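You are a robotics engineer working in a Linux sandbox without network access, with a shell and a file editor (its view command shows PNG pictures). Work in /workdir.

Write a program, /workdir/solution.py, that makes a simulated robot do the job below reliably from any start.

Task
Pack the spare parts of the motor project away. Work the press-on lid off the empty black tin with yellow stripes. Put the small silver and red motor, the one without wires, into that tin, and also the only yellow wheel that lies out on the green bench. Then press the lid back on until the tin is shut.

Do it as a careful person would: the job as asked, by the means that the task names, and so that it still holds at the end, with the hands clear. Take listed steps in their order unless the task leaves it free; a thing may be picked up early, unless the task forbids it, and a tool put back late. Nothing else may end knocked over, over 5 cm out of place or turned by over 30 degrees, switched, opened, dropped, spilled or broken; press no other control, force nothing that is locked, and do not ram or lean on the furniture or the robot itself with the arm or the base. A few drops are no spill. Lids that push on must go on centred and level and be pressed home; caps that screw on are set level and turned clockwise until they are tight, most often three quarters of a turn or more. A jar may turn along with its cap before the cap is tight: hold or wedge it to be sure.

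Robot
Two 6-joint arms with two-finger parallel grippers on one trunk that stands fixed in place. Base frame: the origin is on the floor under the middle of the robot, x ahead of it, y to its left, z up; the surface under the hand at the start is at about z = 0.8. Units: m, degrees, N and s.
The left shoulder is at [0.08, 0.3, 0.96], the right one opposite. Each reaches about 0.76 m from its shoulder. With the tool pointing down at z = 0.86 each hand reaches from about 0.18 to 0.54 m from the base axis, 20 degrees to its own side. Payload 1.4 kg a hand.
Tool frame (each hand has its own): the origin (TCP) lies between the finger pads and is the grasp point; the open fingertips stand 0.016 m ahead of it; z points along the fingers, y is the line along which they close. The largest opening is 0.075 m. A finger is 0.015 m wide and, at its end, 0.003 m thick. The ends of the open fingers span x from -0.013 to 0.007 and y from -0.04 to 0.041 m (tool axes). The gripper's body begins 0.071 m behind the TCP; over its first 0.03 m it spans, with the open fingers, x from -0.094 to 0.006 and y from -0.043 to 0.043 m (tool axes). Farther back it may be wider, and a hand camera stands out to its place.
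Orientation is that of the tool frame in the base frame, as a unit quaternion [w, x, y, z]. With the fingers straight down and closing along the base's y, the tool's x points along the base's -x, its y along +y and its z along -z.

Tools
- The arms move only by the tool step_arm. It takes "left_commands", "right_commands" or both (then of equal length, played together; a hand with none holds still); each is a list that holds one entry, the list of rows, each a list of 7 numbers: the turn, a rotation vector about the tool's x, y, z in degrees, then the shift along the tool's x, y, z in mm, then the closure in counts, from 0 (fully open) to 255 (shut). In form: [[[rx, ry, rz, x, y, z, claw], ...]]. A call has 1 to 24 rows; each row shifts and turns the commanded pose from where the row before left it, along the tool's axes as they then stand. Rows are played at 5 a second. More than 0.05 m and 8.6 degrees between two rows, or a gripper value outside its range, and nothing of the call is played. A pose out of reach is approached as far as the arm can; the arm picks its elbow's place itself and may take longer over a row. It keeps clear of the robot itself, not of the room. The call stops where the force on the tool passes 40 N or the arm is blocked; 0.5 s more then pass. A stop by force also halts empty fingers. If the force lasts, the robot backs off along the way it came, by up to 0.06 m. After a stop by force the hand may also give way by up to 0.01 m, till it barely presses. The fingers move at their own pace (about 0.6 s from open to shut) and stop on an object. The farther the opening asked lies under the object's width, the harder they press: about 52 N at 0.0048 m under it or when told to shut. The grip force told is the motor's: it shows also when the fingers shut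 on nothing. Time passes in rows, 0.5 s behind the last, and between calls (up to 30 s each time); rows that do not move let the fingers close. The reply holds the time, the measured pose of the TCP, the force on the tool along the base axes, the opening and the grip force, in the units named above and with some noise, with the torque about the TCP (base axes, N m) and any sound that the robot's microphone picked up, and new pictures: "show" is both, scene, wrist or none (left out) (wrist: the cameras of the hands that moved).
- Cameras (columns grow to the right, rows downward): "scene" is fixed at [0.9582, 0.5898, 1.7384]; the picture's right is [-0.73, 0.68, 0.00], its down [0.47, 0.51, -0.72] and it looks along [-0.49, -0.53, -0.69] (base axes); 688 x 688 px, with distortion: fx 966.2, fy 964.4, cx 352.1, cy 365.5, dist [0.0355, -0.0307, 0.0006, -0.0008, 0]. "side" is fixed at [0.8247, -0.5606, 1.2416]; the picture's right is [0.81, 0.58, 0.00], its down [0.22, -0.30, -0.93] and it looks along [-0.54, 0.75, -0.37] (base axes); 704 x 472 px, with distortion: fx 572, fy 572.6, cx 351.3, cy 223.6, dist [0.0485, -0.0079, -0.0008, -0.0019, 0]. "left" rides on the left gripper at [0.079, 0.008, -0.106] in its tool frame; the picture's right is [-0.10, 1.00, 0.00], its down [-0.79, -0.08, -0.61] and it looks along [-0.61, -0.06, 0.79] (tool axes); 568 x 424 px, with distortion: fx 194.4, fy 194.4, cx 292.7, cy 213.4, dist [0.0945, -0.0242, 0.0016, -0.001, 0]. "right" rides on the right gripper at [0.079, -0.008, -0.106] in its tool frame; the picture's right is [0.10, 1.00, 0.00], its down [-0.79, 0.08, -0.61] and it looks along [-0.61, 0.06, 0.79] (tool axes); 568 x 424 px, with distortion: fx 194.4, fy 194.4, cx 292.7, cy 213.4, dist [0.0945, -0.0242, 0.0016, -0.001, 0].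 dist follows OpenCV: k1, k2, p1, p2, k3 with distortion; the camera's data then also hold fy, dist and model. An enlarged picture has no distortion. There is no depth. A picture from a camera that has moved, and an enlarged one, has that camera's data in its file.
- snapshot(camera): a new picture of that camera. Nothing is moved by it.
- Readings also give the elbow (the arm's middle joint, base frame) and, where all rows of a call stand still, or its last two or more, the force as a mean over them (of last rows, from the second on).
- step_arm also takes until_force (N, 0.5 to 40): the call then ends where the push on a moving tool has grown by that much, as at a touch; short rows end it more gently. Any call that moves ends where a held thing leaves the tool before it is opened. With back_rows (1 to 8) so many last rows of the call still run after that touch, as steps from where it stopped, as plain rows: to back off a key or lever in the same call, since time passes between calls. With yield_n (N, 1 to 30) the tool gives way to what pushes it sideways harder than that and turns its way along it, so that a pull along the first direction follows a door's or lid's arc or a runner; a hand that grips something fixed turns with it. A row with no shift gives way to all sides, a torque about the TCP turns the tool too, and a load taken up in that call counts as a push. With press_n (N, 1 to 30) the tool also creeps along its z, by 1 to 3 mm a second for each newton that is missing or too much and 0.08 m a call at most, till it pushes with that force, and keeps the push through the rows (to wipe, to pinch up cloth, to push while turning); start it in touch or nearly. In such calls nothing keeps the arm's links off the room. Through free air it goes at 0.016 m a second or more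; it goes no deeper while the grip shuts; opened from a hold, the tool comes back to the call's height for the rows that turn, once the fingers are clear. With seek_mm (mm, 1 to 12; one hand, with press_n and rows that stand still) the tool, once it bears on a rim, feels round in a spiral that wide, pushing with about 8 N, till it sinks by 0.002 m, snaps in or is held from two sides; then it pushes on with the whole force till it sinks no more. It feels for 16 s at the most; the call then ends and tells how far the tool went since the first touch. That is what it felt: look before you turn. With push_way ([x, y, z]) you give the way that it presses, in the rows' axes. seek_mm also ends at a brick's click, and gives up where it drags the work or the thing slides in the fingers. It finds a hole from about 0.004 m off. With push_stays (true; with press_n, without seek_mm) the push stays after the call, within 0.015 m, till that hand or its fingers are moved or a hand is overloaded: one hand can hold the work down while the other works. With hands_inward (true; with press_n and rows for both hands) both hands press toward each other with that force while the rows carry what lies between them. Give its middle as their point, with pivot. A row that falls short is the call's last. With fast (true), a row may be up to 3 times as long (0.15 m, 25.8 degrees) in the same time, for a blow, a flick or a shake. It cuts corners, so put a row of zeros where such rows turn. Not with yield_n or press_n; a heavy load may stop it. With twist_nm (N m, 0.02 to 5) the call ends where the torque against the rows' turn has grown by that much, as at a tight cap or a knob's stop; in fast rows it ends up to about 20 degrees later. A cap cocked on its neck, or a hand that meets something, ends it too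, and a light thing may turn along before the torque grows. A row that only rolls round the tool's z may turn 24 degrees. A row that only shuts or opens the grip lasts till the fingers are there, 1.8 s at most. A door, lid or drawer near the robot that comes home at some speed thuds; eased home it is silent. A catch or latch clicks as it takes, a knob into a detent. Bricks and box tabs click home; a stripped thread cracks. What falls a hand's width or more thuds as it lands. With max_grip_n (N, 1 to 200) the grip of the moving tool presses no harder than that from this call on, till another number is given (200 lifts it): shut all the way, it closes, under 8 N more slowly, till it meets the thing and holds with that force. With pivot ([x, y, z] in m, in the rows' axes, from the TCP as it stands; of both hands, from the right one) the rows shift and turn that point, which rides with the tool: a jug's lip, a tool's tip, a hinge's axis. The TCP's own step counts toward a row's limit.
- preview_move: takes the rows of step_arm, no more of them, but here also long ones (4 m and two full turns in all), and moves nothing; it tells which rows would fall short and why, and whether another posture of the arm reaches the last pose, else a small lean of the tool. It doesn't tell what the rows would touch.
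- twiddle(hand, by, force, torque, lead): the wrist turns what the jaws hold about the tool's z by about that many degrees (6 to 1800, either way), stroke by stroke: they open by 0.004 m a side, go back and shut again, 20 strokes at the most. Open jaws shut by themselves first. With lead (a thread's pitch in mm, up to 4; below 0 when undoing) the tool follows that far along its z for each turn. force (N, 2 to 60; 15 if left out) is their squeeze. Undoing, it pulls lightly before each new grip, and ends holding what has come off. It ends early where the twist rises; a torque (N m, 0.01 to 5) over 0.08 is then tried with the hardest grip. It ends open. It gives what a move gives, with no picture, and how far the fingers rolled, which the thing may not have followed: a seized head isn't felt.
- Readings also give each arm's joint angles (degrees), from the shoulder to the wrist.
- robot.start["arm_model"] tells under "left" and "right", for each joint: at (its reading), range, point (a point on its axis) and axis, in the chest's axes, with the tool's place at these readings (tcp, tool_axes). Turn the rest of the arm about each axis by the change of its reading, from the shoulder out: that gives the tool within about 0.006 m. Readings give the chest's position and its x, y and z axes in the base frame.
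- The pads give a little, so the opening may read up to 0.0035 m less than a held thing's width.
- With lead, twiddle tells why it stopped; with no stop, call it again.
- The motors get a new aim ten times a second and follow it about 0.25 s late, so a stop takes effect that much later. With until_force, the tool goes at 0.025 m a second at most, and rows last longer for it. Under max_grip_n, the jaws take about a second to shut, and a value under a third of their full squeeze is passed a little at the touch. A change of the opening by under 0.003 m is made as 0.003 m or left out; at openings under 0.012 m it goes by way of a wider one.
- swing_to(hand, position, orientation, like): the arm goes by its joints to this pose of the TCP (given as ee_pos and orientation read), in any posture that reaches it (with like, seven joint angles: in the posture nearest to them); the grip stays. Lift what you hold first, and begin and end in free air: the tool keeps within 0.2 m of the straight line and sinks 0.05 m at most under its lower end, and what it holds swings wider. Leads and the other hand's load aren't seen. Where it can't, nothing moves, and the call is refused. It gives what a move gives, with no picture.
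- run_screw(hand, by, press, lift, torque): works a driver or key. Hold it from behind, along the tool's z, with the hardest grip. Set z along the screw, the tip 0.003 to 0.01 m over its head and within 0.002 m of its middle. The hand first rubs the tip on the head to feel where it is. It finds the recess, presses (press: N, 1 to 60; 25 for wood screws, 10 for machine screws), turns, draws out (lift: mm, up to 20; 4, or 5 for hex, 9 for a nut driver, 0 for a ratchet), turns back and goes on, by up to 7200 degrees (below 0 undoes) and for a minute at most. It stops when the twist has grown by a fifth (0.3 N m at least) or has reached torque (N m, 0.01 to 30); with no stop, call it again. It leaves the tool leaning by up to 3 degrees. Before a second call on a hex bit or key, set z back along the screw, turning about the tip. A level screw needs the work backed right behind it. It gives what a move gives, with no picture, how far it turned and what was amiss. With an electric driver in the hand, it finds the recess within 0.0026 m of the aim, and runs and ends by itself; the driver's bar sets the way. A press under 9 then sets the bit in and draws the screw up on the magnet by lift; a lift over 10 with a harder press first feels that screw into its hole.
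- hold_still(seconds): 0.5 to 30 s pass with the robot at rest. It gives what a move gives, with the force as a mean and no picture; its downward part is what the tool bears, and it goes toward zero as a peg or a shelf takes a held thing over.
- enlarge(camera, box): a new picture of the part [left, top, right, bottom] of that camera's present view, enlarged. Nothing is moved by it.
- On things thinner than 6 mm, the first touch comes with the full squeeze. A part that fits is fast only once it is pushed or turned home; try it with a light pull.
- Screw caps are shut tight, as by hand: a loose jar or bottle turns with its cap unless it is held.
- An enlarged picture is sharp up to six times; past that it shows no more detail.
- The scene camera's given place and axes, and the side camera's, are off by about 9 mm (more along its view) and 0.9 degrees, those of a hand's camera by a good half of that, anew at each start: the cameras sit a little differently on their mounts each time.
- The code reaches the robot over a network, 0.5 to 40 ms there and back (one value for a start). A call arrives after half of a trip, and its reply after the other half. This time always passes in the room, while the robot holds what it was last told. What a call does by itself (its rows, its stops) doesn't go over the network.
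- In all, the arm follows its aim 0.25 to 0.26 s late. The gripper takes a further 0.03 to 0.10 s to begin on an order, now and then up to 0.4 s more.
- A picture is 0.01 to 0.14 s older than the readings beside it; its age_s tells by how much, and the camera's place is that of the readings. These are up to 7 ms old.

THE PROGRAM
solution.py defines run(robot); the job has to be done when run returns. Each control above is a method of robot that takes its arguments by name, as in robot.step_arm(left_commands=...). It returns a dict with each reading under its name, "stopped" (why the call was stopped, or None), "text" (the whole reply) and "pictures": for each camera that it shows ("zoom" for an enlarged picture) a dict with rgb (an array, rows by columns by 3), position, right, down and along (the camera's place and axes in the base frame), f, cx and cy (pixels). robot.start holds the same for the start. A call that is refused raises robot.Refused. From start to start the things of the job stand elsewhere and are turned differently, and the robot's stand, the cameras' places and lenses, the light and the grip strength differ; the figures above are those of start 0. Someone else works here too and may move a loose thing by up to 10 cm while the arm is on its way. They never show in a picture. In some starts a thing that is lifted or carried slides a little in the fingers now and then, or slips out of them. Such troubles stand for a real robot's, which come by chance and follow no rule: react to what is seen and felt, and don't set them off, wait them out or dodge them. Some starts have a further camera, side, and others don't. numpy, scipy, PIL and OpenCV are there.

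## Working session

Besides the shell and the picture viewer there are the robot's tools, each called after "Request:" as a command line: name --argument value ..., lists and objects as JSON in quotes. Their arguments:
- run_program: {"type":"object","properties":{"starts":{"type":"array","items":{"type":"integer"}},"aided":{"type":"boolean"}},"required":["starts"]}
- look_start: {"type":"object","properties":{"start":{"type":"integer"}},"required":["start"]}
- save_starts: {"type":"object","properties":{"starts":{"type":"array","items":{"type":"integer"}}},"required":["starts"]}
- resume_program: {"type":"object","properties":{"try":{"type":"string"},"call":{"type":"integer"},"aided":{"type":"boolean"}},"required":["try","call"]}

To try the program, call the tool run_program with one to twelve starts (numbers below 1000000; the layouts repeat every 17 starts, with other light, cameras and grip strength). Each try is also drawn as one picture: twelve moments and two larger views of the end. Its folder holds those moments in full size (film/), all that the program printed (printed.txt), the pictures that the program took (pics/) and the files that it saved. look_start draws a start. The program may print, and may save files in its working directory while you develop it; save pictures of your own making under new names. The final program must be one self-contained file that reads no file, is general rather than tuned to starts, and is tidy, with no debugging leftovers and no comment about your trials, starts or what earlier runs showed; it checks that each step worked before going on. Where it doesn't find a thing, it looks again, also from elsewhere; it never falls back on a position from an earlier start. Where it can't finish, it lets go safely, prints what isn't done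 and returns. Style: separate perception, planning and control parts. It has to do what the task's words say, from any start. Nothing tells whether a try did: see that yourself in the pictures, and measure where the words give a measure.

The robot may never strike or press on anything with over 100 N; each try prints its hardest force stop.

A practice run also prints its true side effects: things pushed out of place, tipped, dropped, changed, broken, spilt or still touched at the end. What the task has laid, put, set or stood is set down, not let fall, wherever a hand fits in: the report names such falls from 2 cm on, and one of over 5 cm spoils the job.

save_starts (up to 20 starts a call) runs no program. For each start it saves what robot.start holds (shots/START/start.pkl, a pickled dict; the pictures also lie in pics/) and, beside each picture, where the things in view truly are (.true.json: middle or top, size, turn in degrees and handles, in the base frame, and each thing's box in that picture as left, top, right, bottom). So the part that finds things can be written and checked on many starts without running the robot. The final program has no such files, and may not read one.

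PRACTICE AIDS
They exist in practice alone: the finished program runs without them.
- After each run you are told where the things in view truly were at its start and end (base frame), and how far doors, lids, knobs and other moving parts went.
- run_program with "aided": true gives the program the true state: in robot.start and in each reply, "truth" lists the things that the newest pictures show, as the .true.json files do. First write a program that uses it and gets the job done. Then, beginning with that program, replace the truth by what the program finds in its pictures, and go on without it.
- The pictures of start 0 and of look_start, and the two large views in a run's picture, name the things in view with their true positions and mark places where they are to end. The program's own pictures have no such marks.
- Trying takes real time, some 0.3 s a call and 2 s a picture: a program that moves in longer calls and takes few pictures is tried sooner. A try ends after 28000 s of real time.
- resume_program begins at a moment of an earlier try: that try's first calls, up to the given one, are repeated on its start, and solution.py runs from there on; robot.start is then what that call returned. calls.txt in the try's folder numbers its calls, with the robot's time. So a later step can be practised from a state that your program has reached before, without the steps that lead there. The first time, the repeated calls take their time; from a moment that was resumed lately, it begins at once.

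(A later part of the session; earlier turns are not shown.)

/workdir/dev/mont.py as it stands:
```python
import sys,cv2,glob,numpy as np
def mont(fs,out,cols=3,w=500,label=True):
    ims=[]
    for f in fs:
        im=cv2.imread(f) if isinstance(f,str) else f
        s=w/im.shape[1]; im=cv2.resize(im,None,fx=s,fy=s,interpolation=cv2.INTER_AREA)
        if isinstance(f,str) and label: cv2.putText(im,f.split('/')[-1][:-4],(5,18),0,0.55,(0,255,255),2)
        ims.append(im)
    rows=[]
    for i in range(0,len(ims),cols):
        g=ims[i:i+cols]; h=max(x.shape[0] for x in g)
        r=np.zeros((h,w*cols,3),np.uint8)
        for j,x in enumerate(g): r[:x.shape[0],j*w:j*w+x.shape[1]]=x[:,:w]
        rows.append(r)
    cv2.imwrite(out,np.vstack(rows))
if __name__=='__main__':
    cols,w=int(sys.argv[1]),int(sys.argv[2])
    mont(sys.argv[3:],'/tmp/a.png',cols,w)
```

View /tmp/a.png

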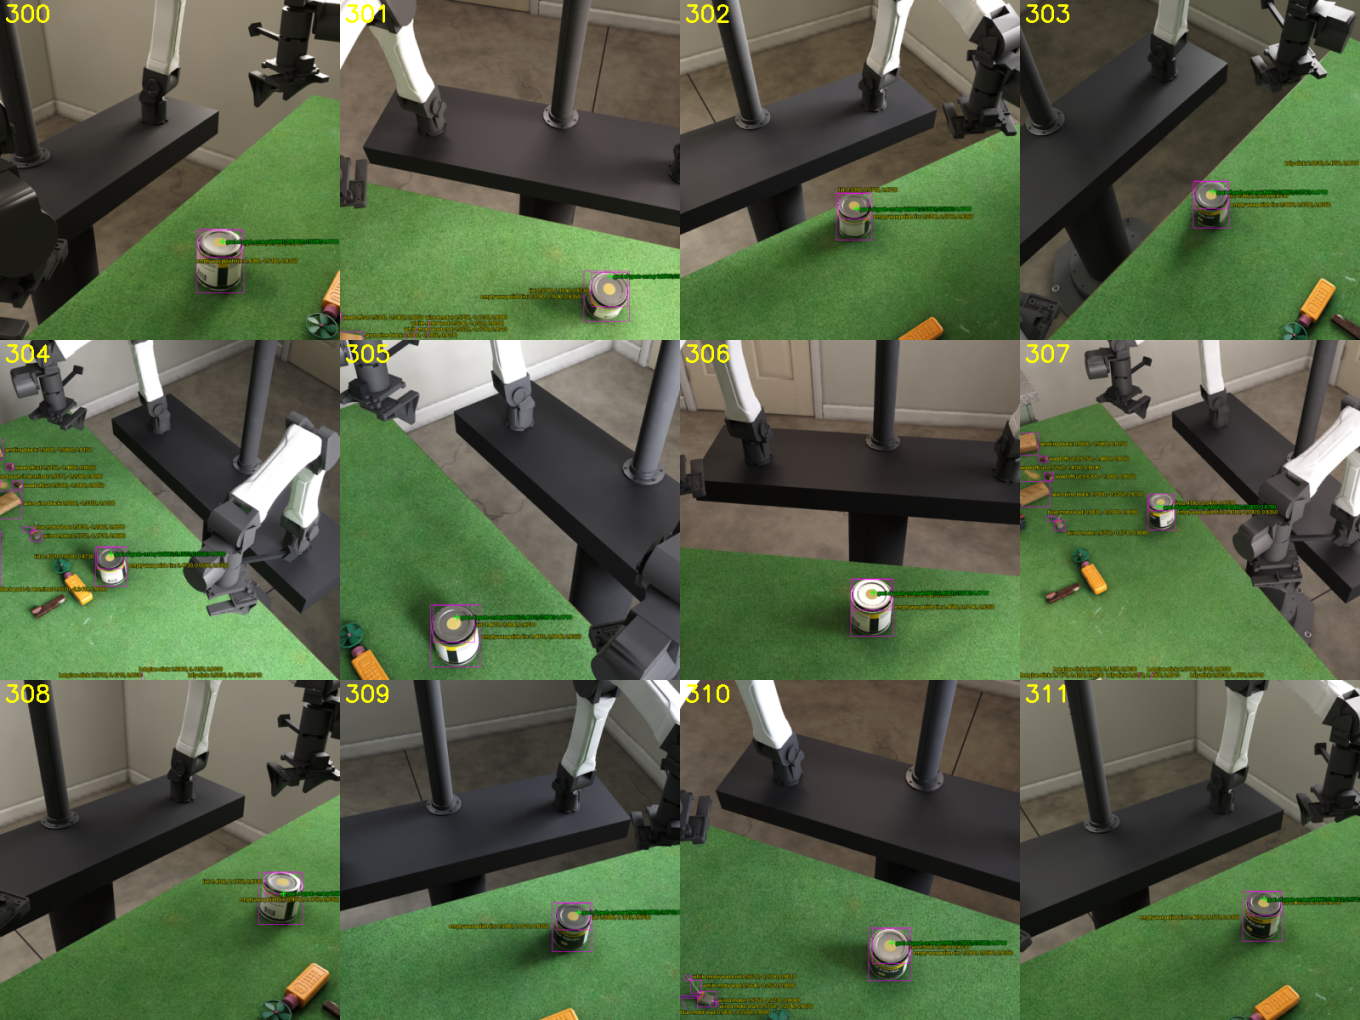

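View /workdir/runs/054_start303/film.png

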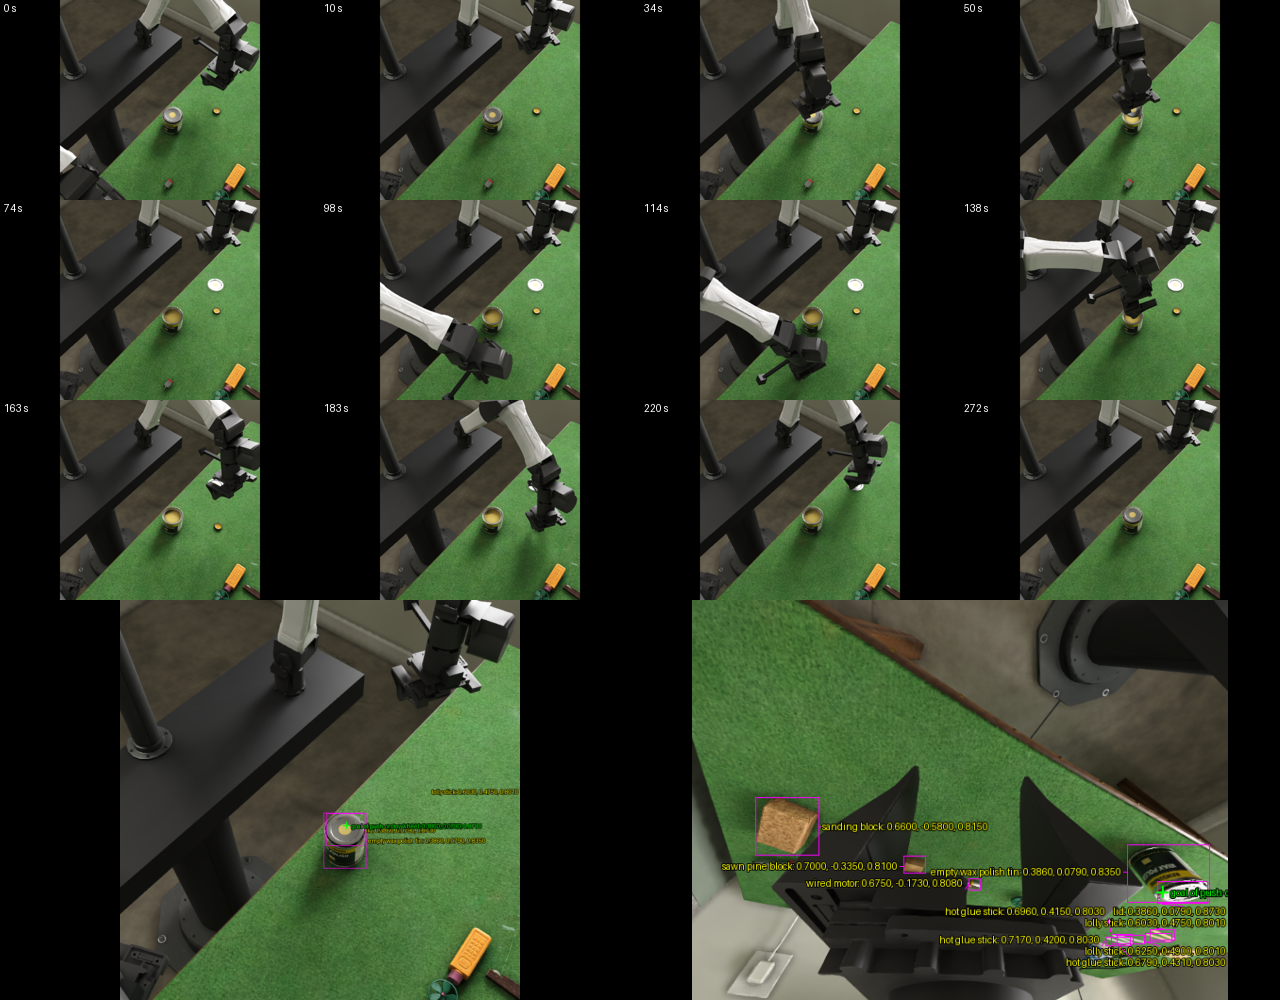

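```bash
cd /workdir && for s in 301 304 306; do echo == $s; ls runs/054_start$s/pics/*.png | xargs -n1 basename | sed 's/.png//' | tr '\n' ' ' | sed 's/_zoom/z/g'; echo; done
```

```text
== 301
000_left 000_right 000_scene 000_side 001_left 002_right 003z 004z 010_scene 011z 012_scene 013z 014_scene 015z 017z 021z 024z 032z 041z 043z 044z 045_left 046_scene 047_side 049_left 067z 071z 074z 080_scene 081z 083z 087z 091z 094z 103z 110z 114z 126_scene 127_side 128_right 134z 135_left 136z 140z 142z 149z 154z 156z 166_scene 167z 168z 169z 170_side 171z 172z 173z 174_left 175z 176z 177z 179z 180_left 181z 185z 187z 191z 200z 203z 205z 206z 208z 215z 219_scene 220z 221z 222z 223_side 224z 225z 227z 228z 231z 233z 234z 238z 252z 256z 259z 272z 
== 304
000_left 000_right 000_scene 000_side 001_left 002_right 003z 004z 010_scene 011z 012_scene 013z 014_scene 015z 017z 021z 024z 031z 042z 048z 055z 059z 067z 077z 079z 080z 081_left 082_scene 083_side 086_left 104z 109z 115z 120z 129z 135z 139z 148_scene 149z 150_side 151z 152_right 153z 154z 159z 162z 166z 173z 178z 180z 191_scene 192z 193z 194z 195_side 196z 197z 198z 199_left 200z 201z 202z 205z 206_left 207z 211z 213z 221z 232z 244z 247z 249z 250z 253z 257_scene 258z 259z 260z 261_side 262z 263z 266z 267z 270z 275z 276z 280z 286z 289z 306z 
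== 306
000_left 000_right 000_scene 000_side 001_left 002_right 003z 004z 010_scene 011z 012_scene 013z 014_scene 015z 018z 021z 025z 034z 049z 058z 074z 086z 101z 105z 114z 128z 139z 155z 165z 167z 168z 169_left 170_scene 171_side 173_left 174_left 175_scene 176_side 178_left 179_left 180_scene 181_side 183_left 202z 207z 210z 213z 224z 238z 251z 256z 259z 261z 272_scene 273z 274z 275_side 276_right 280z 281_left 282z 286z 289z 297z 303z 306z 316_scene 317z 318z 319z 320_side 321z 322z 323z 324_left 325z 326z 327z 330z 333z 338z 347z 350z 353z 354z 357z 363z 364z 368z 371z 388z 
```

```bash
cd /workdir && python3 dev/mont.py 5 270 $(for n in 205_zoom 206_zoom 208_zoom 215_zoom 219_scene; do echo runs/054_start301/pics/$n.png; done) $(for n in 247_zoom 249_zoom 250_zoom 253_zoom 257_scene; do echo runs/054_start304/pics/$n.png; done) $(for n in 067_zoom 071_zoom 074_zoom 080_scene 083_zoom; do echo runs/054_start301/pics/$n.png; done)
```

```text
(no output)
```

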